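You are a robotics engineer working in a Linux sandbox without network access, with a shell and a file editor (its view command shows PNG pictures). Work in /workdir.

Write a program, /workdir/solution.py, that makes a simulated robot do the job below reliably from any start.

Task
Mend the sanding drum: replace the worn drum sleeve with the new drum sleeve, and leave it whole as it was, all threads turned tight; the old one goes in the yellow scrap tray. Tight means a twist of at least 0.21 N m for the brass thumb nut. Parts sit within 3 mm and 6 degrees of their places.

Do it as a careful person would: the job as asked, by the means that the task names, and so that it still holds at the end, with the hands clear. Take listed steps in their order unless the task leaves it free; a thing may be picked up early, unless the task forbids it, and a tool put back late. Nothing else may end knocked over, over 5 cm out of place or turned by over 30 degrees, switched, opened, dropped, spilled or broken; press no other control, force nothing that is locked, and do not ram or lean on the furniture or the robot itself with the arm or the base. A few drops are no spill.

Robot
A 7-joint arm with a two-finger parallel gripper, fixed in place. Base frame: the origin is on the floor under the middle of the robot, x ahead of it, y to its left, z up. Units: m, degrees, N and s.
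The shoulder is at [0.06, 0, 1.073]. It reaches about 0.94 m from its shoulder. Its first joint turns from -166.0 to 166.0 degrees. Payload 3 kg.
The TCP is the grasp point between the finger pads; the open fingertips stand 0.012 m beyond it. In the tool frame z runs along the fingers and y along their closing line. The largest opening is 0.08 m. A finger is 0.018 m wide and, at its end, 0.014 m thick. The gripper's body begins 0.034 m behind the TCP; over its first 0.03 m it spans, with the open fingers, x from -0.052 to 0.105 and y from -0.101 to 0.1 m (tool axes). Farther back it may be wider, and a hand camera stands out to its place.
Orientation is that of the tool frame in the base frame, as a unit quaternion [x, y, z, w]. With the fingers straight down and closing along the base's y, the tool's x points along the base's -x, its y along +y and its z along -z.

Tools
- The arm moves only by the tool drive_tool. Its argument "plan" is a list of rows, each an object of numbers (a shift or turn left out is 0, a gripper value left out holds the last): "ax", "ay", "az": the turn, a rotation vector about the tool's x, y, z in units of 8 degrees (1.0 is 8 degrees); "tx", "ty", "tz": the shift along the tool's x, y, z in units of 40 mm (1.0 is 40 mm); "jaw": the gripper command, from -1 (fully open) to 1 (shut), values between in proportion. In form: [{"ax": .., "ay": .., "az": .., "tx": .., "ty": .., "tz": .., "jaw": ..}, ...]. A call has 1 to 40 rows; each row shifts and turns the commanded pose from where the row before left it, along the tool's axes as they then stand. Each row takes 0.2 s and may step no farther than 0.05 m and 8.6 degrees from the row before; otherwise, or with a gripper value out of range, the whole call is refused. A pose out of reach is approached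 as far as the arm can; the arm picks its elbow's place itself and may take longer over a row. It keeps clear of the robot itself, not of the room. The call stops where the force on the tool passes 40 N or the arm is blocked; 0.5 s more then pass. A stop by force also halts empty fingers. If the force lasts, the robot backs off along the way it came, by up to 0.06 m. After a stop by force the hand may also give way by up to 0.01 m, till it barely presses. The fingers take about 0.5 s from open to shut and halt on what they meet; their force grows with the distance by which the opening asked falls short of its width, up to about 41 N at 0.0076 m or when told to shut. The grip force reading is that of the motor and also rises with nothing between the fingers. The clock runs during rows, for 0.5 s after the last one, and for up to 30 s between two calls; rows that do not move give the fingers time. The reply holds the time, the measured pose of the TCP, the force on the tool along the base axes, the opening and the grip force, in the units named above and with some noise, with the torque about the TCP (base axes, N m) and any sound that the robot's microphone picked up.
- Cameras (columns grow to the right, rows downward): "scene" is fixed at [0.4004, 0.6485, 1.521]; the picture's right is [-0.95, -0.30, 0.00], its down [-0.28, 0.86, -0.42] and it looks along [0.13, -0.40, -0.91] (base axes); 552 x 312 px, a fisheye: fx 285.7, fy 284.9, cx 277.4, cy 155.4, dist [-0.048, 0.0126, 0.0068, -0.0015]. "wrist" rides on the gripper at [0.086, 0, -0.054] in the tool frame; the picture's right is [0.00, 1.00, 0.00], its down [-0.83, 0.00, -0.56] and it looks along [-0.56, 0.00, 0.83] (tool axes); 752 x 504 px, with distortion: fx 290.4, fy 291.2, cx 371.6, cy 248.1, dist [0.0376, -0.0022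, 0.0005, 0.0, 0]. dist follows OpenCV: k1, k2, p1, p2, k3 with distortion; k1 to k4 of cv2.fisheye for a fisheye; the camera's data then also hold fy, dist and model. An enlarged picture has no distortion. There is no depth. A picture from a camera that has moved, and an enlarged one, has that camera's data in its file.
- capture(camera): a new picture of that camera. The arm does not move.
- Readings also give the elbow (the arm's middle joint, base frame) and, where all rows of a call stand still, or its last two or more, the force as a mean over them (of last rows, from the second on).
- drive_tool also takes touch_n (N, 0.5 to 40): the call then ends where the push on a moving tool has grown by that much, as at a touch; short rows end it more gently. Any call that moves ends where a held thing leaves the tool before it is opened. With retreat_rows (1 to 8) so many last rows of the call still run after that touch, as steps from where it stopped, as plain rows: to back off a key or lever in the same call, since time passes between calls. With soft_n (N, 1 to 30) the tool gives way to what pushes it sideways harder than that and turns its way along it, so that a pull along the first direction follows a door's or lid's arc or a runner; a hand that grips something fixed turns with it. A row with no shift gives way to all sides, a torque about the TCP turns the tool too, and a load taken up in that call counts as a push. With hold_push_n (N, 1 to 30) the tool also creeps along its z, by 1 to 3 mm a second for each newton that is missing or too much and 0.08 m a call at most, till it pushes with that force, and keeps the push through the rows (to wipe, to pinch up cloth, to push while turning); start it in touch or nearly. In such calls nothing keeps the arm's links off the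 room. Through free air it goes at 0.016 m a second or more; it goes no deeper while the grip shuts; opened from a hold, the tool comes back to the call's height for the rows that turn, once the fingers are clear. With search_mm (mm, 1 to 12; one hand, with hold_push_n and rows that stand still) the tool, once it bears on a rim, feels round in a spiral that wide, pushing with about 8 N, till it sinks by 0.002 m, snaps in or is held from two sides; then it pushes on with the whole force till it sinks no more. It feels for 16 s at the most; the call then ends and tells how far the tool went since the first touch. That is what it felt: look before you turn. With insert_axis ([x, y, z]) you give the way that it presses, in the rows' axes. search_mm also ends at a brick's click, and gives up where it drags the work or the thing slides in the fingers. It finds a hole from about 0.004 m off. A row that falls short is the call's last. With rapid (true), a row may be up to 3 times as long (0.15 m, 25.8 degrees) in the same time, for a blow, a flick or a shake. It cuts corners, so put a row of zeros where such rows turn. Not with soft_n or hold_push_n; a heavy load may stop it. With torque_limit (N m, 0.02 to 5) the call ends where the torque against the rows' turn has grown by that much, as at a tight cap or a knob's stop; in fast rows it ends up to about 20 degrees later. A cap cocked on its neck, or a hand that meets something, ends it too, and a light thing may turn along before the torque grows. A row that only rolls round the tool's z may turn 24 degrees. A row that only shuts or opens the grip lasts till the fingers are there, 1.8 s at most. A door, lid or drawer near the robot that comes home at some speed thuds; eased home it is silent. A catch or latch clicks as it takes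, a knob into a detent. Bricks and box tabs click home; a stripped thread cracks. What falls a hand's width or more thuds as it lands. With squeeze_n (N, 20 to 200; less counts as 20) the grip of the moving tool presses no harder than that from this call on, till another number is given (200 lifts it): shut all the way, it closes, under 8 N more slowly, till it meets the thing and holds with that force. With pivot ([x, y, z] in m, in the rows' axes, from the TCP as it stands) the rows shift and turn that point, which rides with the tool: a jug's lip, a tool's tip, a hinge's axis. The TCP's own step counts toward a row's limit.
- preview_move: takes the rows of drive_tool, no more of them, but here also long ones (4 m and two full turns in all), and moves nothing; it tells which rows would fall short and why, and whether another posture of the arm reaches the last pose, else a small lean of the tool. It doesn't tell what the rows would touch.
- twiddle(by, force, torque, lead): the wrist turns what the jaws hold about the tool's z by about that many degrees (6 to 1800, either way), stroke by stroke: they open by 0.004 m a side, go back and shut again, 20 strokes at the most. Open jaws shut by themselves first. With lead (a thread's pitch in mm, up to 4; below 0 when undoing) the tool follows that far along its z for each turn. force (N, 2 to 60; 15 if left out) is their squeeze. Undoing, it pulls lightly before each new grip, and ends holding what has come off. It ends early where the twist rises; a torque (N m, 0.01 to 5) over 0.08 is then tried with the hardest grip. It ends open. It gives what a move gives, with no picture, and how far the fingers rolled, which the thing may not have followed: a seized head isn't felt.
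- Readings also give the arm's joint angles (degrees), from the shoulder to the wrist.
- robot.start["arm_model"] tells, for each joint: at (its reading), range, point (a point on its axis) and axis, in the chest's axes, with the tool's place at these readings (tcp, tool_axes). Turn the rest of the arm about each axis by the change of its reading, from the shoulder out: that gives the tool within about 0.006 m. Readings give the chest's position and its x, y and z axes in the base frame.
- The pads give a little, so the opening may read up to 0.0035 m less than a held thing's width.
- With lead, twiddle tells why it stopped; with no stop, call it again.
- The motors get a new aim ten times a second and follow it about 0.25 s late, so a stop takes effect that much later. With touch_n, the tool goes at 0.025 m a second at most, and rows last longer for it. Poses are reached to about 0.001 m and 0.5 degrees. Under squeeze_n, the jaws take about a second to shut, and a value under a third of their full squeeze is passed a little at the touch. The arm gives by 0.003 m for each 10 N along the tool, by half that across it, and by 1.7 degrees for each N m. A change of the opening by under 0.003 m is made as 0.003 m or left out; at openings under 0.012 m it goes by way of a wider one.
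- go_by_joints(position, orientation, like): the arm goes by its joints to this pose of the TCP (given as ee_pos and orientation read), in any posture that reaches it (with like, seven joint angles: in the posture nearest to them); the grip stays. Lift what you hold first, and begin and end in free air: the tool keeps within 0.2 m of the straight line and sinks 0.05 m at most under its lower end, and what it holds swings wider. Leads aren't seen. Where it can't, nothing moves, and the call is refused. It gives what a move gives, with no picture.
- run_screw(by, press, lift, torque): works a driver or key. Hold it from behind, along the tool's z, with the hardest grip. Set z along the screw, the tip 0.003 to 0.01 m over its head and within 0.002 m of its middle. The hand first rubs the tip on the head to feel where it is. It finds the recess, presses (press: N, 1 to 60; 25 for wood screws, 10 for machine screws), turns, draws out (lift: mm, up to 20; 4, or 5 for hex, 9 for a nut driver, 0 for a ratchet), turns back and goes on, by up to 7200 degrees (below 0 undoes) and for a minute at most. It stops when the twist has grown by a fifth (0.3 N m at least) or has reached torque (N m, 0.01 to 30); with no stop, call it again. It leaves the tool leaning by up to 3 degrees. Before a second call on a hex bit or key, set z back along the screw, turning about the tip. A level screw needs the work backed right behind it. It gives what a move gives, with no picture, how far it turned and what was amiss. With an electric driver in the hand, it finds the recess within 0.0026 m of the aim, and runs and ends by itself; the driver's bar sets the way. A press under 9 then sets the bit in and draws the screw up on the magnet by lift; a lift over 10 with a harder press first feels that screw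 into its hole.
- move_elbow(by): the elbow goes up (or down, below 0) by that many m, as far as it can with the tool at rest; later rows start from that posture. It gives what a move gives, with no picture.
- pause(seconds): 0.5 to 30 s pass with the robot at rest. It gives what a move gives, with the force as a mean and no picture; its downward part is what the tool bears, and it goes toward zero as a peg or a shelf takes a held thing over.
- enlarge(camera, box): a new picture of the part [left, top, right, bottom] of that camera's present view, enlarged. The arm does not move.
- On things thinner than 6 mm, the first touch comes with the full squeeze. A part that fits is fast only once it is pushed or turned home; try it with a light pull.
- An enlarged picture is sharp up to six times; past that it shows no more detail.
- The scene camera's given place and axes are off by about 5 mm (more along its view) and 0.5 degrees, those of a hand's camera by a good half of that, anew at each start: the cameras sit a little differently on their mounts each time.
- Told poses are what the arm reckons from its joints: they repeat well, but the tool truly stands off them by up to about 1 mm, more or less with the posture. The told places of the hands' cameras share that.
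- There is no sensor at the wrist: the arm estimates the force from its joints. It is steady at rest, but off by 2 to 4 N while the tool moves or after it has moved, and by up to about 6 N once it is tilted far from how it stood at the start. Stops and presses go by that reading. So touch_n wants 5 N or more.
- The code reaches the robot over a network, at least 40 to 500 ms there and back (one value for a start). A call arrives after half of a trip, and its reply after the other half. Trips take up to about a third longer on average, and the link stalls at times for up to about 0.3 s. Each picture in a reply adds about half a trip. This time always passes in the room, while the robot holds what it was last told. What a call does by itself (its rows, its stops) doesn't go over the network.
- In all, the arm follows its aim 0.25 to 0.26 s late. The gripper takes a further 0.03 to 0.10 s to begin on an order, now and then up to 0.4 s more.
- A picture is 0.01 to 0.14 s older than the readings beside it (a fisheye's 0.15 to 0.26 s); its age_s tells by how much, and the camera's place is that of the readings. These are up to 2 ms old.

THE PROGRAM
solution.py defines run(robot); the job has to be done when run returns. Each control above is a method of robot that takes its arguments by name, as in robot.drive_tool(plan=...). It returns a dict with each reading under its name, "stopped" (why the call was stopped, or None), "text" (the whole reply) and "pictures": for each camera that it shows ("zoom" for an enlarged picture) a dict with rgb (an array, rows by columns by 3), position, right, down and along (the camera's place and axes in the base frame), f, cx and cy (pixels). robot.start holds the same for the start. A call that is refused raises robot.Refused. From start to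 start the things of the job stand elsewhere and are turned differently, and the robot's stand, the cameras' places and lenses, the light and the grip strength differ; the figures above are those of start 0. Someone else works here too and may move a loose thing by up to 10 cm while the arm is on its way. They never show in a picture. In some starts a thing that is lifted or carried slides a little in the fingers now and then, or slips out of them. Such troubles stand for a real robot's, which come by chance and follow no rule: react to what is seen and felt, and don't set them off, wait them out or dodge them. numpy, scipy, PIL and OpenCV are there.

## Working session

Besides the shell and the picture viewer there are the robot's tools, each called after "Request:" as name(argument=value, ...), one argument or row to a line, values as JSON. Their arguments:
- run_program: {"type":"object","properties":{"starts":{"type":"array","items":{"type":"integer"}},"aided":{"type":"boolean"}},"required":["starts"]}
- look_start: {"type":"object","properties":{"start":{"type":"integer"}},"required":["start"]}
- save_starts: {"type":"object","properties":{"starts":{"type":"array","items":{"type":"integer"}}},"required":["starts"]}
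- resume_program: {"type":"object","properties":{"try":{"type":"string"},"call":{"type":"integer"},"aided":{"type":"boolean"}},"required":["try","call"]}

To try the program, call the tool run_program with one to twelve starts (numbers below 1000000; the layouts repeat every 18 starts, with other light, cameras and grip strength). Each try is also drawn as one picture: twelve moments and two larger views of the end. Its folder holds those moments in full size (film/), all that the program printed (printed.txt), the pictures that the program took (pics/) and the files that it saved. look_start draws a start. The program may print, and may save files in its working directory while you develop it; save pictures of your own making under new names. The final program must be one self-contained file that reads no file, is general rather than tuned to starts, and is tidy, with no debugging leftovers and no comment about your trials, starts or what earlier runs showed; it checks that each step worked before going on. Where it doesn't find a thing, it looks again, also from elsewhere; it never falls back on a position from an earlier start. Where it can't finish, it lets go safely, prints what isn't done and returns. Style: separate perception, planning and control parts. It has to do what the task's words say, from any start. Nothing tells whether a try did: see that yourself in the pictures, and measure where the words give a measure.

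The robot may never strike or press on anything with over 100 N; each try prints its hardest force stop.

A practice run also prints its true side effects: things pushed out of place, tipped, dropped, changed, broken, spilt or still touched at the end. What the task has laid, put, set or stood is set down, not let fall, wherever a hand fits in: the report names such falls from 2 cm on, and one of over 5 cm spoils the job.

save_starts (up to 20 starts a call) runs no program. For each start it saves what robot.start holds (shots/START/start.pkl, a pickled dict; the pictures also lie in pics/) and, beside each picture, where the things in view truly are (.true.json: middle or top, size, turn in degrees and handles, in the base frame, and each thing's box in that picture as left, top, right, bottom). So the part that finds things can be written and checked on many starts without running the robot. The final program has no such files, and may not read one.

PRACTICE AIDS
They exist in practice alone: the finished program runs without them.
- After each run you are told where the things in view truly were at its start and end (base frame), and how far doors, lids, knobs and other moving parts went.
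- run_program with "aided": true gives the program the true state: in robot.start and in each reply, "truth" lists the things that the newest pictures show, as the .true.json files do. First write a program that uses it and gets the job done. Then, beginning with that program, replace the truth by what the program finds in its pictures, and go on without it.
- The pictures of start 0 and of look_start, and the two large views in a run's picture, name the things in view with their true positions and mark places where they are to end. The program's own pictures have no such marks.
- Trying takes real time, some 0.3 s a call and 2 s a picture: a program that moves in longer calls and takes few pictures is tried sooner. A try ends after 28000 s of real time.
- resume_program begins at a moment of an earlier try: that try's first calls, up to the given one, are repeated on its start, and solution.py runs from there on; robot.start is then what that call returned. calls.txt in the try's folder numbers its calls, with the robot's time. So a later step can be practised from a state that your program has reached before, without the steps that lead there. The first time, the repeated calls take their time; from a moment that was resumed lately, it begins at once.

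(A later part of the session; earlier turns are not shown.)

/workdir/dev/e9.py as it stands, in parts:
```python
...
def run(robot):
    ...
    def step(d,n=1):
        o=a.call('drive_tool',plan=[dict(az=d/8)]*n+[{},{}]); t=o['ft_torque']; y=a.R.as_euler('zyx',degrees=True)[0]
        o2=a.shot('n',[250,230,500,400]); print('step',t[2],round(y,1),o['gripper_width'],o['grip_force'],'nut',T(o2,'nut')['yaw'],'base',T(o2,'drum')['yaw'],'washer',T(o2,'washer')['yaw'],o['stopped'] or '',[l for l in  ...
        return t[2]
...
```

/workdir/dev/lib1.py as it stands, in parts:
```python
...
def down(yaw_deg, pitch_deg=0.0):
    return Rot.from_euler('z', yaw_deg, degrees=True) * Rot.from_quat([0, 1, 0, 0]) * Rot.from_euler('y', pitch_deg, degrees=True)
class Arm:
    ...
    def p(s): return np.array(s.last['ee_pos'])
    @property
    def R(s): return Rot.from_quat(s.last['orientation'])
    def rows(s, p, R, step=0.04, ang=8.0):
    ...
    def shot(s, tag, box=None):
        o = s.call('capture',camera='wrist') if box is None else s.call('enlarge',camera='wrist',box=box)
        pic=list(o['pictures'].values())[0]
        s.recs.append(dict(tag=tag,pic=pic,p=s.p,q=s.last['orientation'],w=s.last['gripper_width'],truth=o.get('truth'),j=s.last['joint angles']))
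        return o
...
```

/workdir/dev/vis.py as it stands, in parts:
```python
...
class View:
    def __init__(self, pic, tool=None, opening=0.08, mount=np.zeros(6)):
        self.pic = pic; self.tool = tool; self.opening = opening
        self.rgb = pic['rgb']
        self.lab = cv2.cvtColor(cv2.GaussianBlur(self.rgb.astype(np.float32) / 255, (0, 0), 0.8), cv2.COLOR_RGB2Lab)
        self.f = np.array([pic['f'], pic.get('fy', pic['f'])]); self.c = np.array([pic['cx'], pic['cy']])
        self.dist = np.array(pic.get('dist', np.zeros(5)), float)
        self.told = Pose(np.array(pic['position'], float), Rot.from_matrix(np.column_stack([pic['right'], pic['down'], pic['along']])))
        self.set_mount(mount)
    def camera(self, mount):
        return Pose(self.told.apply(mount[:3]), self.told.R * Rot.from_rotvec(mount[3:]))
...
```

View /workdir/work/m.png

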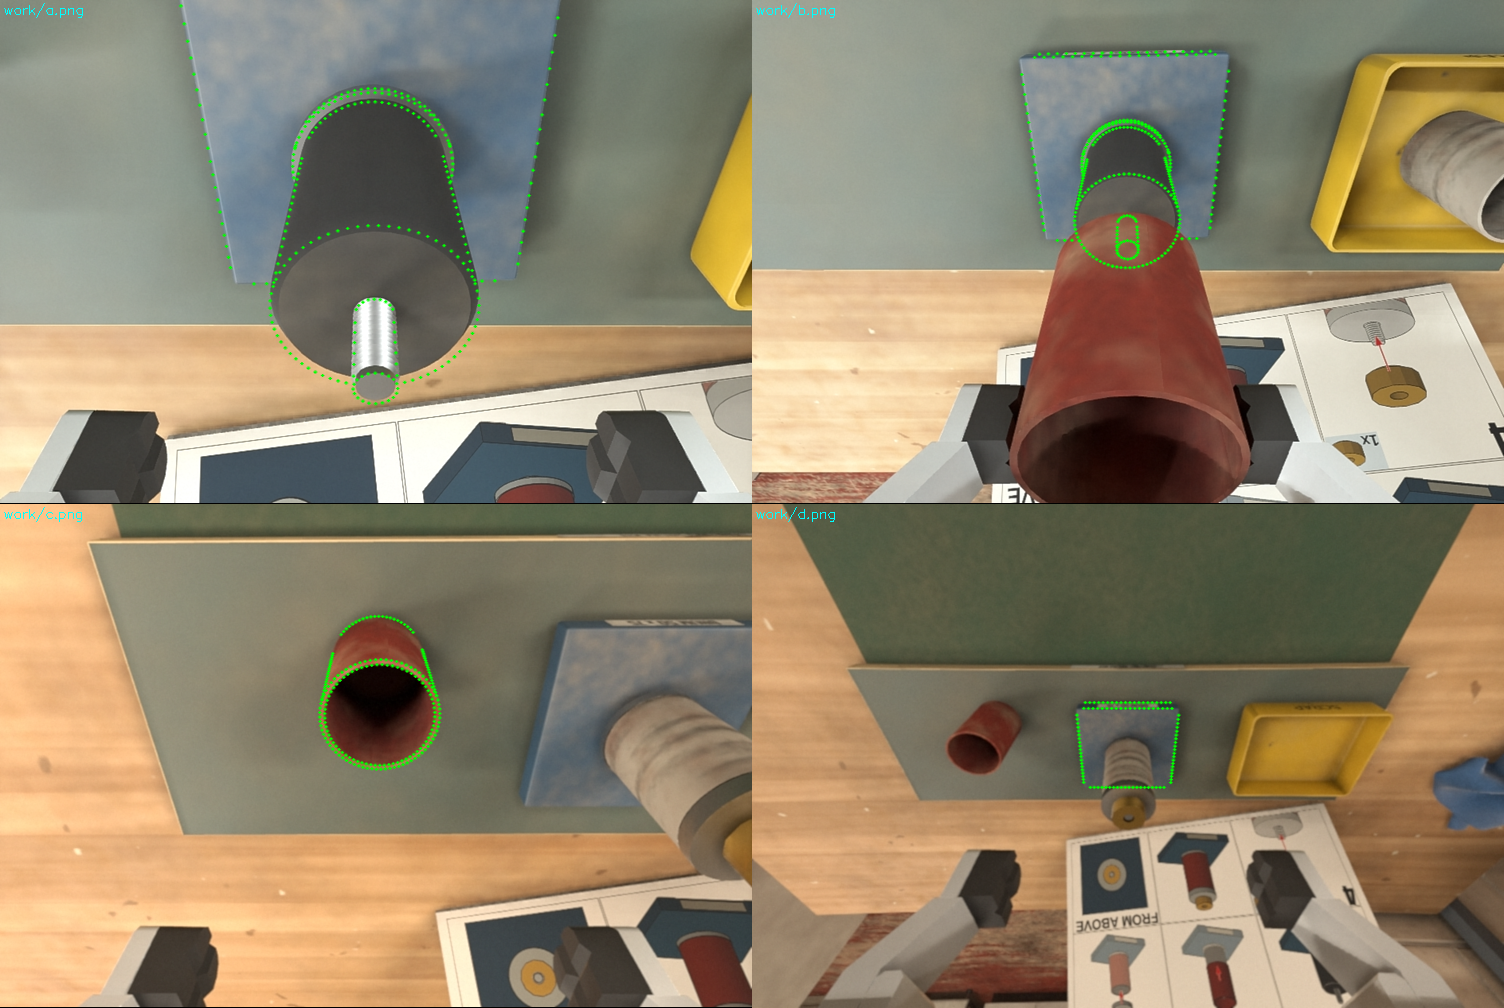

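```bash
cd /workdir; cat > dev/main.py <<'EOF'
"""Replace the sleeve of a sanding drum.

The nut and the washer come off and are parked, the worn sleeve goes in the scrap
tray, and the new sleeve, the washer and the nut go back on; the nut is turned tight.

Sections: models, perception, planning, control, and the job that ties them together.
Lengths are in m and angles in degrees, unless a name says otherwise.
"""
from dataclasses import dataclass

import cv2
import numpy as np
from scipy.ndimage import gaussian_filter1d
from scipy.optimize import least_squares
from scipy.spatial.transform import Rotation as Rot


class Trouble(Exception):
    """A step did not work; it may be tried again."""


class GiveUp(Exception):
    """The job cannot be finished."""


# ======================================================================== models

UP = np.array([0.0, 0.0, 1.0])


def wrap(angle, period=360.0):
    return (angle + period / 2) % period - period / 2


def direction(yaw):
    return np.array([np.cos(np.radians(yaw)), np.sin(np.radians(yaw)), 0.0])


def bearing(vector):
    return float(np.degrees(np.arctan2(vector[1], vector[0])))


def apart(a, b):
    """Horizontal distance of two points."""
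    return float(np.linalg.norm(a[:2] - b[:2]))


@dataclass(frozen=True)
class Pose:
    p: np.ndarray
    R: Rot

    def __mul__(self, other):
        return Pose(self.apply(other.p), self.R * other.R)

    def inv(self):
        return Pose(-self.R.inv().apply(self.p), self.R.inv())

    def apply(self, points):
        return points @ self.R.as_matrix().T + self.p

    def local(self, points):
        return (points - self.p) @ self.R.as_matrix()

    def shifted(self, shift):
        return Pose(self.p + shift, self.R)

    def at_height(self, z):
        return self.shifted((z - self.p[2]) * UP)

    def turned(self, angle):
        """Turned on the spot about the vertical."""
        return Pose(self.p, Rot.from_euler('z', angle, degrees=True) * self.R)

    def nudged(self, change):
        """Changed by a shift and a rotation vector (radians) about the pose's own axes."""
        return Pose(self.p + change[:3], self.R * Rot.from_rotvec(change[3:]))

    @property
    def axis(self):
        return self.R.apply(UP)

    @property
    def yaw(self):
        return bearing(self.R.apply([0.0, 1.0, 0.0])) - 90.0

    @property
    def tilt(self):
        return float(np.degrees(np.arccos(np.clip(self.axis[2], -1, 1))))


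def upright(position, yaw=0.0):
    return Pose(np.array(position, float), Rot.from_euler('z', yaw, degrees=True))


@dataclass(frozen=True)
class Prism:
    """A round, many-sided or rectangular section of a thing, along the thing's z."""
    radius: float          # to the flats, if it has any
    low: float
    high: float
    bore: float = 0.0
    sides: int = 0         # 0 is round
    stretch: float = 1.0   # length over width of a rectangle
    foot: bool = True      # whether its lower edge shows

    def raised(self, by):
        return Prism(self.radius, self.low + by, self.high + by, self.bore, self.sides, self.stretch, self.foot)


@dataclass(frozen=True)
class Part:
    """A loose part; its origin is the middle of its underside."""
    name: str
    body: Prism
    seat: float            # height of its place on the drum, over the drum's underside
    hold: float            # height of the TCP over its underside when it is gripped
    squeeze: float
    redness: tuple = (-99, 99)
    yellowness: tuple = (-99, 99)

    @property
    def shape(self):
        return (self.body,)

    @property
    def height(self):
        return self.body.high

    @property
    def width(self):
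        return 2 * self.body.radius


HARD, GENTLE = 200, 20
SLEEVE = Prism(0.0271, 0.0, 0.074, bore=0.0251)
NUT = Part('nut', Prism(0.016, 0.0, 0.016, bore=0.00525, sides=12), 0.115, 0.0145, HARD, yellowness=(18, 99))
WASHER = Part('washer', Prism(0.0275, 0.0, 0.009, bore=0.0055), 0.106, 0.0135, HARD, redness=(-12, 12))
WORN = Part('worn sleeve', SLEEVE, 0.031, 0.069, GENTLE, redness=(-12, 13))
NEW = Part('new sleeve', SLEEVE, 0.031, 0.069, GENTLE, redness=(13, 99))

BASE = Prism(0.060, 0.0, 0.016, sides=4, foot=False)
FLANGE = Prism(0.0275, 0.027, 0.031, foot=False)
CORE = Prism(0.0245, 0.031, 0.1035)
SPINDLE = Prism(0.0048, 0.1055, 0.1275)
DRUM = (BASE, FLANGE, CORE, SPINDLE)
CAP = (WASHER.body.raised(WASHER.seat), Prism(0.016, 0.115, 0.131, bore=0.00525, sides=12, foot=False))
WHOLE_DRUM = (BASE, SLEEVE.raised(WORN.seat)) + CAP
TRAY = Prism(0.060, 0.0, 0.035, sides=4, stretch=1.25, foot=False)
TRAY_FLOOR = 0.004
BOARD_THICKNESS = 0.017
SPINDLE_TOP = 0.129
PITCH = 0.0015
FLAT = 30.0                # from one flat of the nut to the next

FINGERTIP = 0.012          # beyond the TCP
WIDE_OPEN = 0.08


# ==================================================================== perception

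class View:
    """A picture of the hand camera, with the camera's corrected pose."""

    def __init__(self, picture, camera_in_tool, opening, mount):
        self.rgb = picture['rgb']
        smooth = cv2.GaussianBlur(self.rgb.astype(np.float32) / 255, (0, 0), 0.8)
        self.lab = cv2.cvtColor(smooth, cv2.COLOR_RGB2Lab)
        self.f = np.array([picture['f'], picture.get('fy', picture['f'])], float)
        self.centre = np.array([picture['cx'], picture['cy']], float)
        self.dist = np.array(picture.get('dist', np.zeros(5)), float)
        self.told = told_camera(picture)
        self.tool = self.told * camera_in_tool.inv()
        self.camera = self.told * mount
        self.opening = opening
        self.fields = {}

    def project(self, points, camera=None):
        q = (camera or self.camera).local(points)
        xy = q[..., :2] / np.maximum(q[..., 2:], 1e-3)
        r2 = np.minimum((xy ** 2).sum(-1, keepdims=True), 4.0)
        return xy * (1 + r2 * (self.dist[0] + r2 * self.dist[1])) * self.f + self.centre

    def on_level(self, pixels, z):
        """Where the pixels' rays meet the height z; None if one of them does not."""
        seen = (pixels - self.centre) / self.f
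        xy = seen
        for _ in range(4):
            r2 = (xy ** 2).sum(-1, keepdims=True)
            xy = seen / (1 + r2 * (self.dist[0] + r2 * self.dist[1]))
        rays = self.camera.R.apply(np.column_stack([xy, np.ones(len(xy))]))
        if rays[:, 2].max() > -0.15:
            return None
        return self.camera.p + rays * ((z - self.camera.p[2]) / rays[:, 2:])

    def shows(self, points):
        """Which points lie in the picture and not behind a finger."""
        px = self.project(points)
        shown = ((px > 3) & (px < np.array(self.rgb.shape[1::-1]) - 4)).all(-1)
        eye, local = self.tool.local(self.camera.p), self.tool.local(points)
        for x in (0.010, 0.0, -0.010):
            along = (x - eye[0]) / np.minimum(local[..., :1] - eye[0], -1e-6)
            q = eye + along * (local - eye)
            out = np.abs(q[..., 1]) - self.opening / 2
            finger = (q[..., 2] < FINGERTIP + 0.001) & (out > 0) & (out < 0.016 - 1.2 * np.minimum(q[..., 2], 0))
            shown &= ~(finger & (along[..., 0] < 1))
        return shown

    def edge_field(self, blur):
        """Edge directions as doubled angles, weighted so that all clear edges count alike."""
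        blur = round(max(blur, 0.5), 1)
        if blur not in self.fields:
            self.fields[blur] = cv2.GaussianBlur(edge_directions(self.lab), (0, 0), blur)
        return self.fields[blur]


def told_camera(picture):
    axes = np.column_stack([picture['right'], picture['down'], picture['along']])
    return Pose(np.array(picture['position'], float), Rot.from_matrix(axes))


def sample(image, pixels):
    pixels = pixels.astype(np.float32)
    return cv2.remap(image, pixels[..., 0], pixels[..., 1], cv2.INTER_LINEAR, borderMode=cv2.BORDER_REPLICATE)


def edge_directions(lab):
    lab = cv2.GaussianBlur(lab, (0, 0), 0.7)
    gx, gy = cv2.Sobel(lab, -1, 1, 0, scale=0.125), cv2.Sobel(lab, -1, 0, 1, scale=0.125)
    xx, xy, yy = (gx * gx).sum(2), (gx * gy).sum(2), (gy * gy).sum(2)
    return np.dstack([xx - yy, 2 * xy]) / (xx + yy + 1.0)[..., None]


def doubled(normals):
    return np.column_stack([normals[:, 0] ** 2 - normals[:, 1] ** 2, 2 * normals[:, 0] * normals[:, 1]])


def rim(radius, z, sides=0, stretch=1.0):
    """Points on a level outline, with their tangents."""
    count = int(np.clip(radius / 0.00035, 24, 84))
    each = count // sides if sides else 1
    angles = np.repeat(np.linspace(0, 2 * np.pi, sides or count, endpoint=False), each)
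    out = np.column_stack([np.cos(angles), np.sin(angles), 0 * angles])
    tangents = np.cross(UP, out)
    points = out * radius
    if sides:
        points += tangents * np.tile(np.linspace(-0.8, 0.8, each), sides)[:, None] * radius * np.tan(np.pi / sides)
    return points * [stretch, 1, 1] + z * UP, tangents


def prism_edges(prism, eye):
    """The edges of a prism that face an eye in the prism's own frame."""
    top, bottom = (prism.high, prism.low) if eye[2] > prism.low else (prism.low, prism.high)
    edges = [rim(prism.radius, top, prism.sides, prism.stretch)]
    if prism.bore:
        edges.append(rim(prism.bore, top))
    if prism.foot:
        points, tangents = rim(prism.radius, bottom, prism.sides, prism.stretch)
        front = ((eye - points) * np.cross(tangents, UP)).sum(1) > 0.1 * np.linalg.norm(eye - points, axis=1)
        edges.append((points[front], tangents[front]))
    distance = np.hypot(*eye[:2])
    if not prism.sides and distance > 1.1 * prism.radius:
        heights = np.linspace(prism.low, prism.high, int((prism.high - prism.low) / 0.003) + 3)[1:-1, None]
        for side in (-1, 1):
            flank = direction(bearing(eye) + side * np.degrees(np.arccos(prism.radius / distance)))
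            edges.append((prism.radius * flank + heights * UP, np.tile(UP, (len(heights), 1))))
    return np.vstack([e[0] for e in edges]), np.vstack([e[1] for e in edges])


def hidden_by(prism, points, eye, margin):
    """Which points the prism, taken as round and solid, hides from the eye."""
    sight = eye - points
    rise = np.where(np.abs(sight[:, 2]) < 1e-6, 1e-6, sight[:, 2])
    first, last = np.sort([(prism.low + 3e-4 - points[:, 2]) / rise, (prism.high - 3e-4 - points[:, 2]) / rise], axis=0)
    first, last = np.maximum(first, 0), np.minimum(last, 1)
    nearest = -(points[:, :2] * sight[:, :2]).sum(1) / np.maximum((sight[:, :2] ** 2).sum(1), 1e-12)
    closest = points[:, :2] + np.clip(nearest, first, last)[:, None] * sight[:, :2]
    return (first < last) & (np.linalg.norm(closest, axis=1) < prism.radius + margin)


def outline(view, shape, pose, cover=()):
    """Visible edge points and tangents of a shape, in its own frame. cover: other (shape, pose) pairs."""
    eye = pose.local(view.camera.p)
    all_points, all_tangents = [], []
    for prism in shape:
        points, tangents = prism_edges(prism, eye)
        world = pose.apply(points)
        seen = view.shows(world)
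        for other in shape:
            if other is not prism:
                seen &= ~hidden_by(other, points, eye, 3e-4)
        for other_shape, other_pose in cover:
            for other in other_shape:
                seen &= ~hidden_by(other, other_pose.local(world), other_pose.local(view.camera.p), 1e-3)
        all_points.append(points[seen])
        all_tangents.append(tangents[seen])
    return np.vstack(all_points), np.vstack(all_tangents)


def in_picture(view, pose, points, tangents):
    """Pixels, and normals in the picture, of edge points."""
    px = view.project(pose.apply(points))
    along = view.project(pose.apply(points + 1e-4 * tangents)) - px
    along /= np.maximum(np.linalg.norm(along, axis=1, keepdims=True), 1e-9)
    return px, along[:, ::-1] * [1, -1]


def nearest_edges(view, px, normals, reach):
    """For each pixel the best edge along its normal: its offset and its strength."""
    steps = np.arange(-reach - 3, reach + 3.01, 0.5)
    lines = px[:, None] + steps[:, None] * normals[:, None]
    along = (normals[:, ::-1] * [1, -1])[:, None]
    profile = np.mean([sample(view.lab, lines + k * along) for k in range(-2, 3)], axis=0)
    slope = 2 * np.linalg.norm(gaussian_filter1d(profile, 1.2, axis=1, order=1), axis=2)
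    before, here, after, steps = slope[:, :-2], slope[:, 1:-1], slope[:, 2:], steps[1:-1]
    peak = (here >= before) & (here > after) & (np.abs(steps) <= reach)
    merit = peak * np.sqrt(here) * np.exp(-(steps / reach) ** 2)
    best = (np.arange(len(px)), merit.argmax(1))
    bend = np.minimum(before[best] - 2 * here[best] + after[best], -1e-9)
    found = peak[best]
    return found * (steps[best[1]] + 0.25 * (before[best] - after[best]) / bend), found * here[best]


def agreement(view, shape, pose, cover=()):
    """How well the picture bears out the shape at this pose: about 0 by chance, 1 at best."""
    points, tangents = outline(view, shape, pose, cover)
    if len(points) < 30:
        return 0.0
    px, normals = in_picture(view, pose, points, tangents)
    offset, strength = nearest_edges(view, px, normals, 3)
    aligned = (sample(view.edge_field(0.5), px[None])[0] * doubled(normals)).sum(1)
    return float(np.mean((strength > 0.5) & (np.abs(offset) < 1.3) & (aligned > 0.15)))


def sweep(view, shape, pose, span, rise, cover=()):
    """The best of all shifts of a shape within span sideways and rise up or down."""
    points, tangents = outline(view, shape, pose, cover)
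    if len(points) < 30:
        return pose
    pick = np.linspace(0, len(points) - 1, min(len(points), 120)).astype(int)
    px, normals = in_picture(view, pose, points[pick], tangents[pick])
    world = pose.apply(points[pick])
    ray = world.mean(0) - view.camera.p
    pixel = np.linalg.norm(ray) / view.f[0]
    step = max(2.5 * pixel, span / 20)
    size = np.linalg.norm(px - px.mean(0), axis=1).mean()
    levels = int(np.ceil(rise * size * pixel / (step * max(abs(ray[2]), 0.02))))
    side = np.arange(-np.ceil(span / step), np.ceil(span / step) + 1) * step
    grid = np.stack(np.meshgrid(side, side, [0.0]), -1).reshape(-1, 3)
    field, wanted = view.edge_field(0.6 * step / pixel), doubled(normals)
    best_score, best_shift = -np.inf, None
    for dz in np.linspace(-rise, rise, 2 * levels + 1):
        shifts = grid + ray * dz / min(ray[2], -0.02)
        scores = (sample(field, view.project(world + shifts[:, None])) * wanted).sum((1, 2))
        if scores.max() > best_score:
            best_score, best_shift = scores.max(), shifts[scores.argmax()]
    return pose.shifted(best_shift)


LEVEL, SHIFT, TILT, SPIN = (0, 1), (0, 1, 2), (3, 4), (5,)


def refine(view, shape, pose, free, cover=(), reaches=(8, 5, 3, 2, 2)):
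    """Pull the shape's outline onto the picture's edges, changing only the free coordinates."""
    spread = np.eye(6)[:, list(free)] * np.array([0.001] * 3 + [0.03] * 3)[:, None]
    for reach in reaches:
        points, tangents = outline(view, shape, pose, cover)
        if len(points) < 30:
            break
        px, normals = in_picture(view, pose, points, tangents)
        offset, strength = nearest_edges(view, px, normals, reach)
        weight = np.clip(strength / 3, 0, 1)

        def misfit(x):
            moved = view.project(pose.nudged(spread @ x).apply(points)) - px
            return np.append(((moved * normals).sum(1) - offset) * weight, 0.1 * x)

        solved = least_squares(misfit, np.zeros(len(free)), loss='cauchy', f_scale=reach / 4, max_nfev=10)
        pose = pose.nudged(spread @ solved.x)
    return pose


def fit(view, shape, guesses, free, span, rise=0.0, cover=(), least=0.6):
    """The shape's pose near one of the guesses, or None if the picture does not show it there."""
    best_score, best = least, None
    for guess in guesses:
        pose = sweep(view, shape, guess, span, rise, cover) if span else guess
        pose = refine(view, shape, pose, free, cover)
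        score = agreement(view, shape, pose, cover)
        if score > best_score:
            best_score, best = score, pose
        if score > 0.9:
            break
    return best


def has_colour(view, part, pose):
    corners = np.vstack([rim(0.9 * part.body.radius, z)[0] for z in (0, part.height)])
    mask = np.zeros(view.lab.shape[:2], np.uint8)
    cv2.fillConvexPoly(mask, cv2.convexHull(view.project(pose.apply(corners)).astype(np.int32)), 1)
    if not mask.any():
        return False
    _, red, yellow = np.percentile(view.lab[mask > 0], 60, axis=0)
    return part.redness[0] < red < part.redness[1] and part.yellowness[0] < yellow < part.yellowness[1]


def fit_part(view, part, guess, span, rise, cover=(), tilts=False):
    """A part near its expected pose, or None."""
    guesses = [guess]
    free = SHIFT + (TILT if tilts else ())
    if part.body.sides:
        guesses = [guess.nudged([0, 0, 0, 0, 0, np.radians(a)]) for a in (0, FLAT / 3, -FLAT / 3)]
        free += SPIN
    pose = fit(view, part.shape, guesses, free, span, rise, cover)
    return pose if pose is not None and has_colour(view, part, pose) else None


def fit_held(view, part, guess):
    """A part in the fingers; it may have swung about their closing line."""
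    pose = fit_part(view, part, guess, 0.004, 0.004, tilts=True)
    for swing in (6, -6, 14, -14, 24, -24):
        if pose is not None and agreement(view, part.shape, pose) > 0.8:
            break
        swung = view.tool * Pose(np.zeros(3), Rot.from_euler('y', swing, degrees=True)) * view.tool.inv() * guess
        other = fit_part(view, part, swung, 0.008, 0.008, tilts=True)
        found = [p for p in (pose, other) if p is not None]
        pose = max(found, key=lambda p: agreement(view, part.shape, p), default=None)
    return pose


def blobs(channel, thresholds):
    """Convex outlines of the patches in which a colour channel passes each of the thresholds."""
    for threshold in thresholds:
        mask = cv2.morphologyEx((channel > threshold).astype(np.uint8), cv2.MORPH_OPEN, np.ones((3, 3), np.uint8))
        for contour in cv2.findContours(mask, cv2.RETR_EXTERNAL, cv2.CHAIN_APPROX_SIMPLE)[0]:
            if cv2.contourArea(contour) > 400:
                yield cv2.convexHull(contour)[:, 0].astype(float)


def rectangle_on_level(view, hull, z):
    """Middle, length, width, yaw and filled share of a patch taken to lie at the height z."""
    points = view.on_level(hull, z)
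    if points is None:
        return None
    flat = points[:, :2].astype(np.float32)
    middle, (length, width), yaw = cv2.minAreaRect(flat)
    if width > length:
        length, width, yaw = width, length, yaw + 90
    return np.append(middle, z), length, width, yaw, cv2.contourArea(flat) / max(length * width, 1e-9)


def detect_drum(view):
    """The assembled drum, found by its blue square base, whose size gives its distance."""
    guesses = []
    for hull in blobs(-view.lab[..., 2], range(20, -9, -4)):
        found = rectangle_on_level(view, hull, view.camera.p[2] - 0.3)
        if found is None or found[1] > 1.35 * found[2] or found[4] < 0.8:
            continue
        middle, _, width, yaw, _ = found
        top = view.camera.p + (middle - view.camera.p) * 2 * BASE.radius / width
        known = any(np.linalg.norm(g.p + BASE.high * UP - top) < 0.012 for g in guesses)
        if 0.15 < np.linalg.norm(top - view.camera.p) < 0.9 and not known:
            guesses.append(upright(top - BASE.high * UP, yaw))
    return fit(view, WHOLE_DRUM, guesses, SHIFT + SPIN, 0.02, 0.03)


def detect_tray(view, level, cover=()):
    """The yellow tray, standing at about the height level."""
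    guesses = []
    for hull in blobs(view.lab[..., 2] - view.lab[..., 1], range(46, 21, -6)):
        found = rectangle_on_level(view, hull, level + TRAY.high)
        if found is not None and 0.125 < found[1] < 0.2 and 0.1 < found[2] < 0.165 and found[4] > 0.8:
            if not any(apart(g.p, found[0]) < 0.005 for g in guesses):
                guesses.append(upright(found[0] - TRAY.high * UP, found[3]))
    return fit(view, (TRAY,), guesses, SHIFT + SPIN, 0.02, 0.02, cover, least=0.55)


def ground_plan(view, middle, z, cell=0.0015, half=0.42):
    """The picture as seen from straight above on the level z: points, colours, and what is shown."""
    side = np.arange(-half, half, cell)
    points = np.stack(np.meshgrid(side + middle[0], side + middle[1], [z]), -1)[:, :, 0]
    return points, sample(view.lab, view.project(points)), view.shows(points)


def detect_standing(view, part, middle, levels, cover=()):
    """A part that stands on one of the levels, found by the ring of its top."""
    cell = 0.0015
    reach = int(part.body.radius / cell) + 3
    x, y = np.meshgrid(*[np.arange(-reach, reach + 1.0)] * 2)
    r = np.maximum(np.hypot(x, y), 1)
    ring = np.exp(-0.5 * (r - part.body.radius / cell) ** 2)
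    ring /= ring.sum()
    candidates = []
    for level in levels:
        points, lab, shown = ground_plan(view, middle, level + part.height, cell)
        field = edge_directions(lab) * shown[..., None]
        votes = (cv2.filter2D(field[..., 0], -1, ring * (x * x - y * y) / r ** 2)
                 + cv2.filter2D(field[..., 1], -1, ring * 2 * x * y / r ** 2))
        peaks = (votes > 0.3) & (votes == cv2.dilate(votes, np.ones((9, 9), np.uint8)))
        candidates += [(v, upright(p - part.height * UP)) for v, p in zip(votes[peaks], points[peaks])]
    candidates = [c[1] for c in sorted(candidates, key=lambda c: -c[0]) if has_colour(view, part, c[1])]
    found = [fit_part(view, part, guess, 0.004, 0.006, cover) for guess in candidates[:8]]
    found = [(agreement(view, part.shape, pose, cover), pose) for pose in found if pose is not None]
    return [pose for _, pose in sorted(found, key=lambda f: -f[0])]


def clutter(view, spot, radius=0.045):
    """How much of the ground round a spot is edges, or is not shown."""
    _, lab, shown = ground_plan(view, spot, spot[2], 0.002, radius)
    busy = np.linalg.norm(edge_directions(lab), axis=2) > 0.7
    return float(np.mean(busy) + 0.1 * np.mean(~shown))


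def solve_mount(sightings, height):
    """The camera's error on its mount, from sightings of one point whose height is known.

    Each sighting is the told camera pose and the point in the camera's frame.
    Gives the correction, the point, and the worst sideways misfit.
    """
    def mount(x):
        return Pose(x[:3], Rot.from_rotvec(x[3:6]))

    def errors(x):
        return np.array([(told * mount(x)).apply(seen) - [x[6], x[7], height] for told, seen in sightings])

    def misfit(x):
        return np.concatenate([(errors(x) / [2e-4, 2e-4, 5e-4]).ravel(), x[:3] / 0.004, x[3:6] / 0.006])

    first = np.mean([told.apply(seen) for told, seen in sightings], axis=0)
    x = least_squares(misfit, np.append(np.zeros(6), first[:2]), x_scale=1e-3).x
    return mount(x), np.append(x[6:], height), np.abs(errors(x)[:, :2]).max()


class Eye:
    """Takes pictures with the hand camera."""

    def __init__(self, robot, arm):
        self.robot, self.arm = robot, arm
        picture = robot.start['pictures']['wrist']
        self.camera_in_tool = arm.pose.inv() * told_camera(picture)
        self.mount = Pose(np.zeros(3), Rot.identity())
        self.first = self.view(picture)

    def view(self, picture):
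        return View(picture, self.camera_in_tool, self.arm.opening, self.mount)

    def wide(self):
        return self.view(self.robot.capture(camera='wrist')['pictures']['wrist'])

    def close(self, things, margin=0.012):
        """An enlarged picture of some (shape, pose) pairs."""
        points = np.vstack([pose.apply(rim(prism.radius + margin, z, prism.sides, prism.stretch)[0])
                            for shape, pose in things for prism in shape for z in (prism.low, prism.high)])
        px = self.first.project(points, self.arm.pose * self.camera_in_tool * self.mount)
        size = np.array(self.first.rgb.shape[1::-1])
        half = np.clip((px.max(0) - px.min(0)) / 2, size / 7, size / 2)
        middle = np.clip((px.max(0) + px.min(0)) / 2, half, size - half)
        box = [int(v) for v in np.append(middle - half, middle + half)]
        return self.view(self.robot.enlarge(camera='wrist', box=box)['pictures']['zoom'])


# ====================================================================== planning

def hand(position, yaw, lean=0.0):
    """A tool pose with the fingers down. The camera looks towards yaw, and the fingers lean that way."""
    turn = Rot.from_euler('z', yaw, degrees=True) * Rot.from_euler('y', 180 - lean, degrees=True)
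    return Pose(np.array(position, float), turn)


def hand_points(opening):
    """Points on the underside of the fingers, the gripper's body and the camera (tool frame)."""
    points = [(x, y, -0.034) for x in np.linspace(-0.052, 0.105, 17) for y in np.linspace(-0.1, 0.1, 21)]
    for side in (-1, 1):
        for x in (-0.009, 0.009):
            points += [(x, side * (opening / 2 + y), FINGERTIP) for y in (0.0, 0.007, 0.014)]
            points += [(x, side * (opening / 2 + 0.018 + 0.04 * k), -0.006 - 0.028 * k) for k in np.linspace(0, 1, 6)]
    return np.array(points)


def clearance(tool, opening, obstacles):
    """The least room between the hand, come down from above, and (shape, pose) obstacles."""
    points = tool.apply(hand_points(opening))
    room = np.inf
    for shape, pose in obstacles:
        local = pose.local(points)
        for prism in shape:
            if prism.sides == 4:
                beside = (np.abs(local[:, :2]) - [prism.radius * prism.stretch, prism.radius]).max(1)
            else:
                beside = np.linalg.norm(local[:, :2], axis=1) - prism.radius
            past = local[:, 2] - prism.high
            if pose.tilt > 45:
                past = np.maximum(past, prism.low - local[:, 2])
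            room = min(room, np.maximum(beside, past).min())
    return room


class Reach:
    """What the arm can reach without being stretched straight."""
    ARM, WRIST_OFFSET, HAND = 0.692, 0.088, 0.207

    def __init__(self, start):
        self.shoulder = np.array(start['chest position']) + start['arm_model']['point'][1]

    def facing(self, point):
        return bearing(point - self.shoulder)

    def spare(self, tool):
        to_flange = tool.p - self.HAND * tool.axis - self.shoulder
        along = to_flange @ tool.axis
        across = np.sqrt(max(to_flange @ to_flange - along ** 2, 0))
        return self.ARM - np.hypot(along, across - self.WRIST_OFFSET)

    def within(self, tool):
        """The pose itself, or the same drawn in towards the shoulder till it can be reached."""
        while self.spare(tool) < 0:
            tool = tool.shifted(-0.005 * direction(self.facing(tool.p)))
        return tool


def plan_hand(reach, point, opening, obstacles, top, leans, flats=None):
    """The best hand pose at a point: in reach up to the height top, clear of obstacles, little turned."""
    ahead = reach.facing(point)
    yaws = ahead + np.arange(-90, 151, 10.0)
    if flats is not None:
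        yaws = ahead + wrap(flats - ahead, FLAT) + np.arange(-90, 151, FLAT)

    def cost(choice):
        yaw, lean = choice
        tool = hand(point, yaw, lean)
        spare = min(reach.spare(tool), reach.spare(tool.at_height(top)))
        room = clearance(tool, opening, obstacles)
        return abs(yaw - ahead) / 30 + lean / 5 + 1000 * max(-spare, 0) + 1000 * max(0.015 - room, 0)

    return hand(point, *min(((yaw, lean) for yaw in yaws for lean in leans), key=cost))


def plan_parking(view, drum, front, others):
    """Free spots on the bench in front of the kit board, the best first."""
    ahead, aside = direction(front), direction(front + 90)
    spots = [drum.p + a * ahead + b * aside - BOARD_THICKNESS * UP
             for a in (0.18, 0.21, 0.24) for b in np.arange(-0.18, 0.181, 0.03)]

    def cost(spot):
        crowding = sum(max(0.13 - apart(spot, other), 0) for other in others)
        return 5 * clutter(view, spot) + 10 * crowding + apart(spot, drum.p)

    return sorted(spots, key=cost)


def stood_up(pose):
    """The same pose with its axis turned to the vertical by the shortest way."""
    return Pose(pose.p, Rot.align_vectors([UP], [pose.axis])[0] * pose.R)


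# ======================================================================= control

class Arm:
    """Moves the tool by straight lines and keeps track of the commanded pose."""
    STEP, TURN, ROLL = 0.04, 8.0, 22.5

    def __init__(self, robot):
        self.robot = robot
        self.reading = robot.start
        self.aim = self.pose
        self.holding = False

    @property
    def pose(self):
        return Pose(np.array(self.reading['ee_pos'], float), Rot.from_quat(self.reading['orientation']))

    @property
    def opening(self):
        return self.reading['gripper_width']

    @property
    def twist(self):
        """The torque that resists a clockwise turn, as seen from above."""
        return self.reading['ft_torque'][2]

    def drive(self, rows, **options):
        """Run rows; gives the reason if they were stopped."""
        for first in range(0, len(rows), 40):
            self.reading = self.robot.drive_tool(plan=rows[first:first + 40], **options)
            if self.reading['stopped']:
                self.aim = self.pose
                return self.reading['stopped']
        return None

    def rows(self, start, goal, step):
        turn = (start.R.inv() * goal.R).as_rotvec(degrees=True)
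        shift = goal.p - start.p
        count = int(np.ceil(max(np.linalg.norm(shift) / step, np.linalg.norm(turn) / self.TURN, 1)))
        rows = []
        for k in range(count):
            now = start.R * Rot.from_rotvec(turn * k / count, degrees=True)
            values = np.append(now.inv().apply(shift) / 0.04, turn / 8) / count
            rows.append(dict(zip(('tx', 'ty', 'tz', 'ax', 'ay', 'az'), map(float, values))))
        return rows

    def follow(self, goals, step, **options):
        rows = []
        for goal in goals:
            rows += self.rows(self.aim, goal, step)
            self.aim = goal
        stopped = self.drive(rows, **options)
        if self.holding and self.opening < self.holding - 0.006:
            self.holding = False
            raise Trouble('the part has slipped out of the fingers')
        return stopped

    def move(self, *goals, step=STEP):
        """Through free air."""
        stopped = self.follow(goals, step)
        if stopped:
            raise Trouble(f'the arm was stopped: {stopped}')
        if np.linalg.norm(self.pose.p - goals[-1].p) > 0.008:
            self.aim = self.pose
            raise Trouble('the arm fell short of its goal')

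    def settle(self, goal, step=STEP, within=0.0004):
        """Move to a pose and trim off the error that is left."""
        self.move(goal, step=step)
        for _ in range(4):
            error = self.pose.p - goal.p
            turn = (goal.R.inv() * self.pose.R).as_rotvec()
            if np.linalg.norm(error * [1, 1, 0.6]) < within and np.degrees(np.linalg.norm(turn)) < 0.5:
                break
            self.aim = goal.nudged(0.7 * np.append(error, turn))
            self.move(goal)

    def feel(self, goal, push=6, step=0.003):
        """Move till something is met; True if so. Only a stop that repeats counts."""
        last = None
        for _ in range(6):
            if not self.follow([goal], step, touch_n=push):
                return False
            if last is not None and np.linalg.norm(self.pose.p - last) < 0.001:
                break
            last = self.pose.p
        return True

    def roll(self, angle, rate=ROLL, rise=0.0, **options):
        """Turn about the vertical tool axis, counter-clockwise from above; True if it was stopped."""
        count = int(np.ceil(abs(angle) / rate))
        rows = [{'az': float(-angle / count / 8)} for _ in range(count)]
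        if rise:
            rows.insert(count // 2, {'tz': float(-rise / 0.04)})
        self.aim = self.aim.turned(angle).shifted(rise * UP)
        return bool(self.drive(rows, **options))

    def rest(self):
        self.drive([{}, {}])

    def open(self, width=WIDE_OPEN):
        self.holding = False
        if abs(self.opening - min(width, WIDE_OPEN)) > 0.002:
            self.drive([{'jaw': float(max(1 - 2 * width / WIDE_OPEN, -1))}])

    def shut(self, squeeze=HARD):
        self.drive([{'jaw': 1}], squeeze_n=squeeze)

    def grip(self, part):
        self.shut(part.squeeze)
        if not -0.004 < self.opening - part.width < 0.003:
            self.open(part.width + 0.02)
            raise Trouble(f'the fingers did not shut on the {part.name}')
        self.holding = part.width


# ======================================================================= the job

class Job:
    ATTEMPTS = 5
    STROKE = 180.0

    def __init__(self, robot):
        self.arm = Arm(robot)
        self.eye = Eye(robot, self.arm)
        self.reach = Reach(robot.start)
        self.drum = None
        self.tray = None
        self.overview = None
        self.where = {}        # last known pose of each part
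        self.held = None
        self.grasp = None      # the held part's pose in the tool frame

    def steps(self):
        return [('find and measure the drum', self.measure_drum),
                ('find the new sleeve and the tray', self.survey),
                ('unscrew the nut', self.unscrew),
                ('take the nut off', lambda: self.park(NUT)),
                ('take the washer off', lambda: self.park(WASHER)),
                ('put the worn sleeve in the scrap tray', self.scrap),
                ('fit the new sleeve', lambda: self.fit_on(NEW)),
                ('fit the washer', lambda: self.fit_on(WASHER)),
                ('start the nut on its thread', self.start_nut),
                ('turn the nut tight', self.tighten),
                ('check the result', self.inspect)]

    def attempt(self, step):
        for _ in range(self.ATTEMPTS):
            try:
                return step()
            except Trouble as trouble:
                print(f'  trouble: {trouble}')
                self.let_go()
        raise GiveUp('it failed too often')

    # ---- what is where

    @property
    def ahead(self):
        return self.reach.facing(self.drum.p)

    @property
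    def levels(self):
        board = self.drum.p[2]
        return board - BOARD_THICKNESS, board, board + BASE.high

    def seat(self, part):
        return self.drum.shifted(part.seat * UP)

    def on_drum(self, part):
        return part is not self.held and part in self.where and apart(self.where[part].p, self.drum.p) < 0.008

    def things(self, but=None):
        """(shape, pose) of the parts that stand about or sit on the drum."""
        return [(part.shape, pose) for part, pose in self.where.items() if part not in (but, self.held)]

    def obstacles(self, but=None):
        return self.things(but) + [(DRUM, self.drum)] + ([((TRAY,), self.tray)] if self.tray else [])

    def cover(self, view, but=None):
        """What may hide something else in a picture."""
        in_hand = [(self.held.shape, view.tool * self.grasp)] if self.held not in (None, but) else []
        return self.things(but) + in_hand

    def set_drum(self, pose):
        for part in [part for part in self.where if self.on_drum(part)]:
            self.where[part] = pose * self.drum.inv() * self.where[part]
        self.drum = pose

    # ---- getting about

    def safe_height(self):
        hanging = self.held.hold if self.held else FINGERTIP
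        return self.drum.p[2] + SPINDLE_TOP + 0.012 + hanging + 0.018

    def travel(self, goal):
        """Up, across above everything, and down to a pose."""
        start = self.arm.aim
        step = 0.025 if self.held else Arm.STEP
        z = max(self.safe_height(), min(start.p[2], goal.p[2]))
        if apart(start.p, goal.p) < 0.02:
            z = max(start.p[2], goal.p[2])
        start, over = start.at_height(max(z, start.p[2])), goal.at_height(max(z, goal.p[2]))
        turn = wrap(goal.yaw - self.reach.facing(goal.p) - 45) - wrap(start.yaw - self.reach.facing(start.p) - 45)
        half_way = [Pose((start.p + over.p) / 2, start.turned(turn / 2).R)] if abs(turn) > 120 else []
        self.arm.move(*[self.reach.within(p) for p in [start] + half_way + [over]], goal, step=step)

    def look_from_above(self, point, back=0.14, height=0.29, yaw=None):
        yaw = self.reach.facing(point) if yaw is None else yaw
        position = point - back * direction(yaw)
        self.travel(self.reach.within(hand(np.append(position[:2], self.drum.p[2] + height), yaw)))
        return self.eye.wide()

    def vantages(self, point):
        """Wide pictures of the bench round a point, each from somewhere else."""
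        facing = self.reach.facing(point)
        yield self.look_from_above(point)
        for turn in (50, -50):
            yield self.look_from_above(point, 0.08, 0.25, facing + turn)
        for along, aside in ((0, 0), (0, 0.2), (0, -0.2), (-0.2, 0.15), (-0.2, -0.15)):
            yield self.look_from_above(self.drum.p + along * direction(self.ahead) + aside * direction(self.ahead + 90))
        yield self.look_from_above(self.drum.p, -0.02, 0.25, self.ahead + 150)

    # ---- finding things

    def find_drum(self):
        def views():
            yield self.eye.wide() if self.drum else self.eye.first
            now = self.reach.facing(self.arm.pose.p)
            height = self.reach.shoulder[2]
            self.arm.move(self.arm.aim.at_height(max(self.arm.aim.p[2], height)))
            for yaw in sorted(range(-100, 101, 40), key=lambda y: abs(y - 20)):
                arc = np.linspace(now, yaw, int(abs(yaw - now) / 25) + 2)[1:]
                self.arm.move(*[hand(self.reach.shoulder + 0.42 * direction(a), a, 10) for a in arc])
                now = yaw
                yield self.eye.wide()

        for view in views():
            found = detect_drum(view)
            if found is not None:
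                self.drum = found
                return
        raise Trouble('the drum is not to be seen')

    def sight_cap(self, tool):
        """The washer and the nut from one tool pose: the told camera, and where the camera sees them."""
        self.travel(tool)
        view = self.eye.close([(CAP, self.drum)], 0.02)
        cap = fit(view, CAP, [self.drum.turned(a) for a in (0, 10, -10)], SHIFT + SPIN, 0.02, 0.015)
        if cap is None:
            raise Trouble('the nut is not where the drum was seen')
        self.drum = Pose(cap.p, self.drum.R)
        top = cap.p + (NUT.seat + NUT.height) * UP
        return view.told, view.camera.local(top)

    def measure_drum(self):
        """Find the drum and learn the camera's error: see the nut from several sides, then touch it."""
        self.find_drum()
        closer = detect_drum(self.look_from_above(self.drum.p, 0.08, 0.28))
        if closer is None:
            raise Trouble('the drum is not where it was seen')
        self.drum = closer
        top = NUT.seat + NUT.height
        sightings = []
        for height, turn in ((0.09, 0), (0.035, -70), (0.035, 10), (0.035, 90)):
            sightings.append(self.sight_cap(hand(self.drum.p + (top + height) * UP, self.ahead + turn)))
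        _, point, misfit = solve_mount(sightings, self.drum.p[2] + top)
        if misfit > 0.001:
            raise Trouble('the views of the nut do not agree')
        self.arm.move(hand(point + 0.03 * UP, self.ahead))
        self.arm.shut()
        if not self.arm.feel(self.arm.aim.shifted(-0.035 * UP), push=5, step=0.002):
            raise Trouble('the nut was not felt')
        height = self.arm.pose.p[2] - FINGERTIP
        self.arm.move(hand(point + 0.06 * UP, self.ahead))
        self.arm.open()
        self.eye.mount, point, _ = solve_mount(sightings, height)
        self.drum = Pose(point - top * UP, self.drum.R)
        self.where = {part: self.seat(part) for part in (WORN, WASHER, NUT)}

    def survey(self):
        self.overview = self.look_from_above(self.drum.p, 0.17, 0.3)
        self.tray = detect_tray(self.overview, self.drum.p[2], self.things())
        self.search(NEW, self.overview)
        if self.tray is None:
            self.find_tray()

    def find_tray(self):
        for view in self.vantages(self.tray.p if self.tray else self.drum.p):
            found = detect_tray(view, self.drum.p[2], self.cover(view))
            if found is not None:
                self.tray = found
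                return
        raise Trouble('the scrap tray is not to be seen')

    def spot(self, part, view):
        """Note where a part stands, if a wide picture shows it."""
        levels = self.levels + (self.seat(part).p[2],)
        for pose in detect_standing(view, part, self.drum.p, levels, self.cover(view, part)):
            others = [p for other, p in self.where.items() if other is not part and not self.on_drum(other)]
            on_spindle = apart(pose.p, self.drum.p) < 0.01
            supported = abs(pose.p[2] - self.seat(part).p[2]) < 0.016 if on_spindle else pose.p[2] < levels[2] + 0.01
            if supported and pose.p[2] > levels[0] - 0.01 and all(apart(pose.p, p.p) > 0.02 for p in others):
                self.where[part] = pose
                return True
        return False

    def search(self, part, view=None):
        if view is not None and self.spot(part, view):
            return
        for view in self.vantages(self.where.get(part, self.drum).p):
            if self.spot(part, view):
                return
        raise Trouble(f'the {part.name} is not to be seen')

    def see_drum(self, view):
        """Bring the drum's pose up to date from a close picture; False if it is not there."""
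        found = fit(view, DRUM, [self.drum.turned(a) for a in (0, 5, -5)], LEVEL + SPIN, 0.006, 0, self.cover(view), 0.5)
        if found is not None:
            self.set_drum(found)
        return found is not None

    def refind_drum(self):
        for view in self.vantages(self.drum.p):
            in_hand = self.cover(view)[len(self.things()):]
            guesses = [upright(found[0] - BASE.high * UP, self.drum.yaw + wrap(found[3] - self.drum.yaw, 90))
                       for found in (rectangle_on_level(view, hull, self.levels[2])
                                     for hull in blobs(-view.lab[..., 2], range(20, -9, -4)))
                       if found is not None and 0.1 < found[2] and found[1] < 0.16]
            found = fit(view, (BASE,), guesses, LEVEL + SPIN, 0.02, 0, in_hand)
            if found is not None:
                self.set_drum(found)
                return
        raise Trouble('the drum is not to be seen')

    def see(self, part, span=0.012, rise=0.006):
        """Bring a part's pose up to date from a close picture; False if it is not there."""
        things = [(part.shape, self.where[part])]
        view = self.eye.close(things, span + 0.004)
        found = fit_part(view, part, self.where[part], span, rise, self.cover(view, part))
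        if found is not None:
            self.where[part] = found
        return found is not None

    def see_grasp(self, view):
        found = fit_held(view, self.held, view.tool * self.grasp)
        if found is None:
            raise Trouble(f'the {self.held.name} does not sit well in the fingers')
        self.grasp = view.tool.inv() * found

    # ---- taking and putting down

    def opening_for(self, part):
        return min(part.width + 0.02, WIDE_OPEN)

    def plan_grip(self, part, lean=None):
        pose = self.where[part]
        point = pose.p + part.hold * UP
        if lean is not None and self.on_drum(part):
            return hand(point, self.ahead, lean)
        leans = range(lean or 0, 31, 5) if part.body is SLEEVE else (0,)
        obstacles = [] if self.on_drum(part) else self.obstacles(part)
        top = self.safe_height() + part.hold - FINGERTIP
        return plan_hand(self.reach, point, self.opening_for(part), obstacles, top, leans,
                         pose.yaw if part.body.sides else None)

    def take(self, part, lean=None):
        """Look at a part, grip it and lift it clear."""
        if self.held is part:
            return
        self.arm.open(self.opening_for(part))
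        for _ in range(4):
            before = self.where[part]
            over = max(part.height + 0.025 - part.hold + FINGERTIP, 0.05 * (self.on_drum(part) and part is WORN))
            self.travel(self.plan_grip(part, lean).shifted(over * UP))
            if not self.see(part):
                self.search(part)
            elif np.linalg.norm(self.where[part].p - before.p) < 0.008:
                break
        else:
            raise Trouble(f'the {part.name} is not to be found')
        grip = self.plan_grip(part, lean)
        self.travel(grip.shifted(over * UP))
        if self.arm.feel(grip.shifted(0.004 * UP), step=0.005):
            raise Trouble(f'the fingers met something at the {part.name}')
        self.arm.settle(grip, within=0.0005)
        self.arm.grip(part)
        self.lift(part)

    def lift(self, part):
        rise = 0.015
        if self.on_drum(part):
            rise = self.drum.p[2] + SPINDLE_TOP + 0.008 - self.where[part].p[2]
        self.held, self.grasp = part, self.arm.pose.inv() * self.where[part]
        if self.arm.feel(self.arm.aim.shifted(rise * UP), push=8, step=0.005):
            raise Trouble(f'the {part.name} does not come free')

    def check_grasp(self):
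        self.see_grasp(self.eye.close([(self.held.shape, self.arm.pose * self.grasp)]))

    def tool_for(self, position, yaw):
        """The tool pose, looking towards yaw, that stands the held part upright at a position."""
        part = stood_up(self.arm.aim * self.grasp)
        tool = Pose(position, part.R) * self.grasp.inv()
        return Pose(position, part.turned(yaw - tool.yaw).R) * self.grasp.inv()

    def release(self):
        part = self.held
        self.where[part] = self.arm.pose * self.grasp
        self.held = None
        self.arm.open(self.opening_for(part))
        return part

    def back_off(self, part):
        top = max(self.where[part].p[2] + part.height, self.drum.p[2] + SPINDLE_TOP * self.on_drum(part))
        self.arm.move(self.arm.aim.at_height(top + FINGERTIP + 0.02), step=0.015)

    def set_down(self, position, yaw):
        """Stand the held part at a position, feeling for the ground, and see that it stays there."""
        self.travel(self.tool_for(position + 0.02 * UP, yaw))
        self.check_grasp()
        self.arm.move(self.tool_for(position + 0.008 * UP, yaw), step=0.01)
        if not self.arm.feel(self.arm.aim.shifted(-0.02 * UP), push=5, step=0.002):
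            raise Trouble('no ground was felt')
        part = self.release()
        self.back_off(part)
        if not self.see(part):
            raise Trouble(f'the {part.name} does not stand where it was put')

    def free_spot(self):
        front = self.drum.yaw + 90 * round(wrap(self.ahead + 180 - self.drum.yaw) / 90)
        others = [pose.p for _, pose in self.things()]
        spot = plan_parking(self.overview, self.drum, front, others)[0]
        return spot, self.reach.facing(spot)

    def let_go(self):
        """Get to a safe state: nothing in the hand, and the hand above everything."""
        try:
            if self.held is not None and self.arm.holding:
                part = self.held
                below = self.arm.pose * self.grasp
                if apart(below.p, self.drum.p) < 0.008 and below.p[2] < self.drum.p[2] + SPINDLE_TOP - 0.003:
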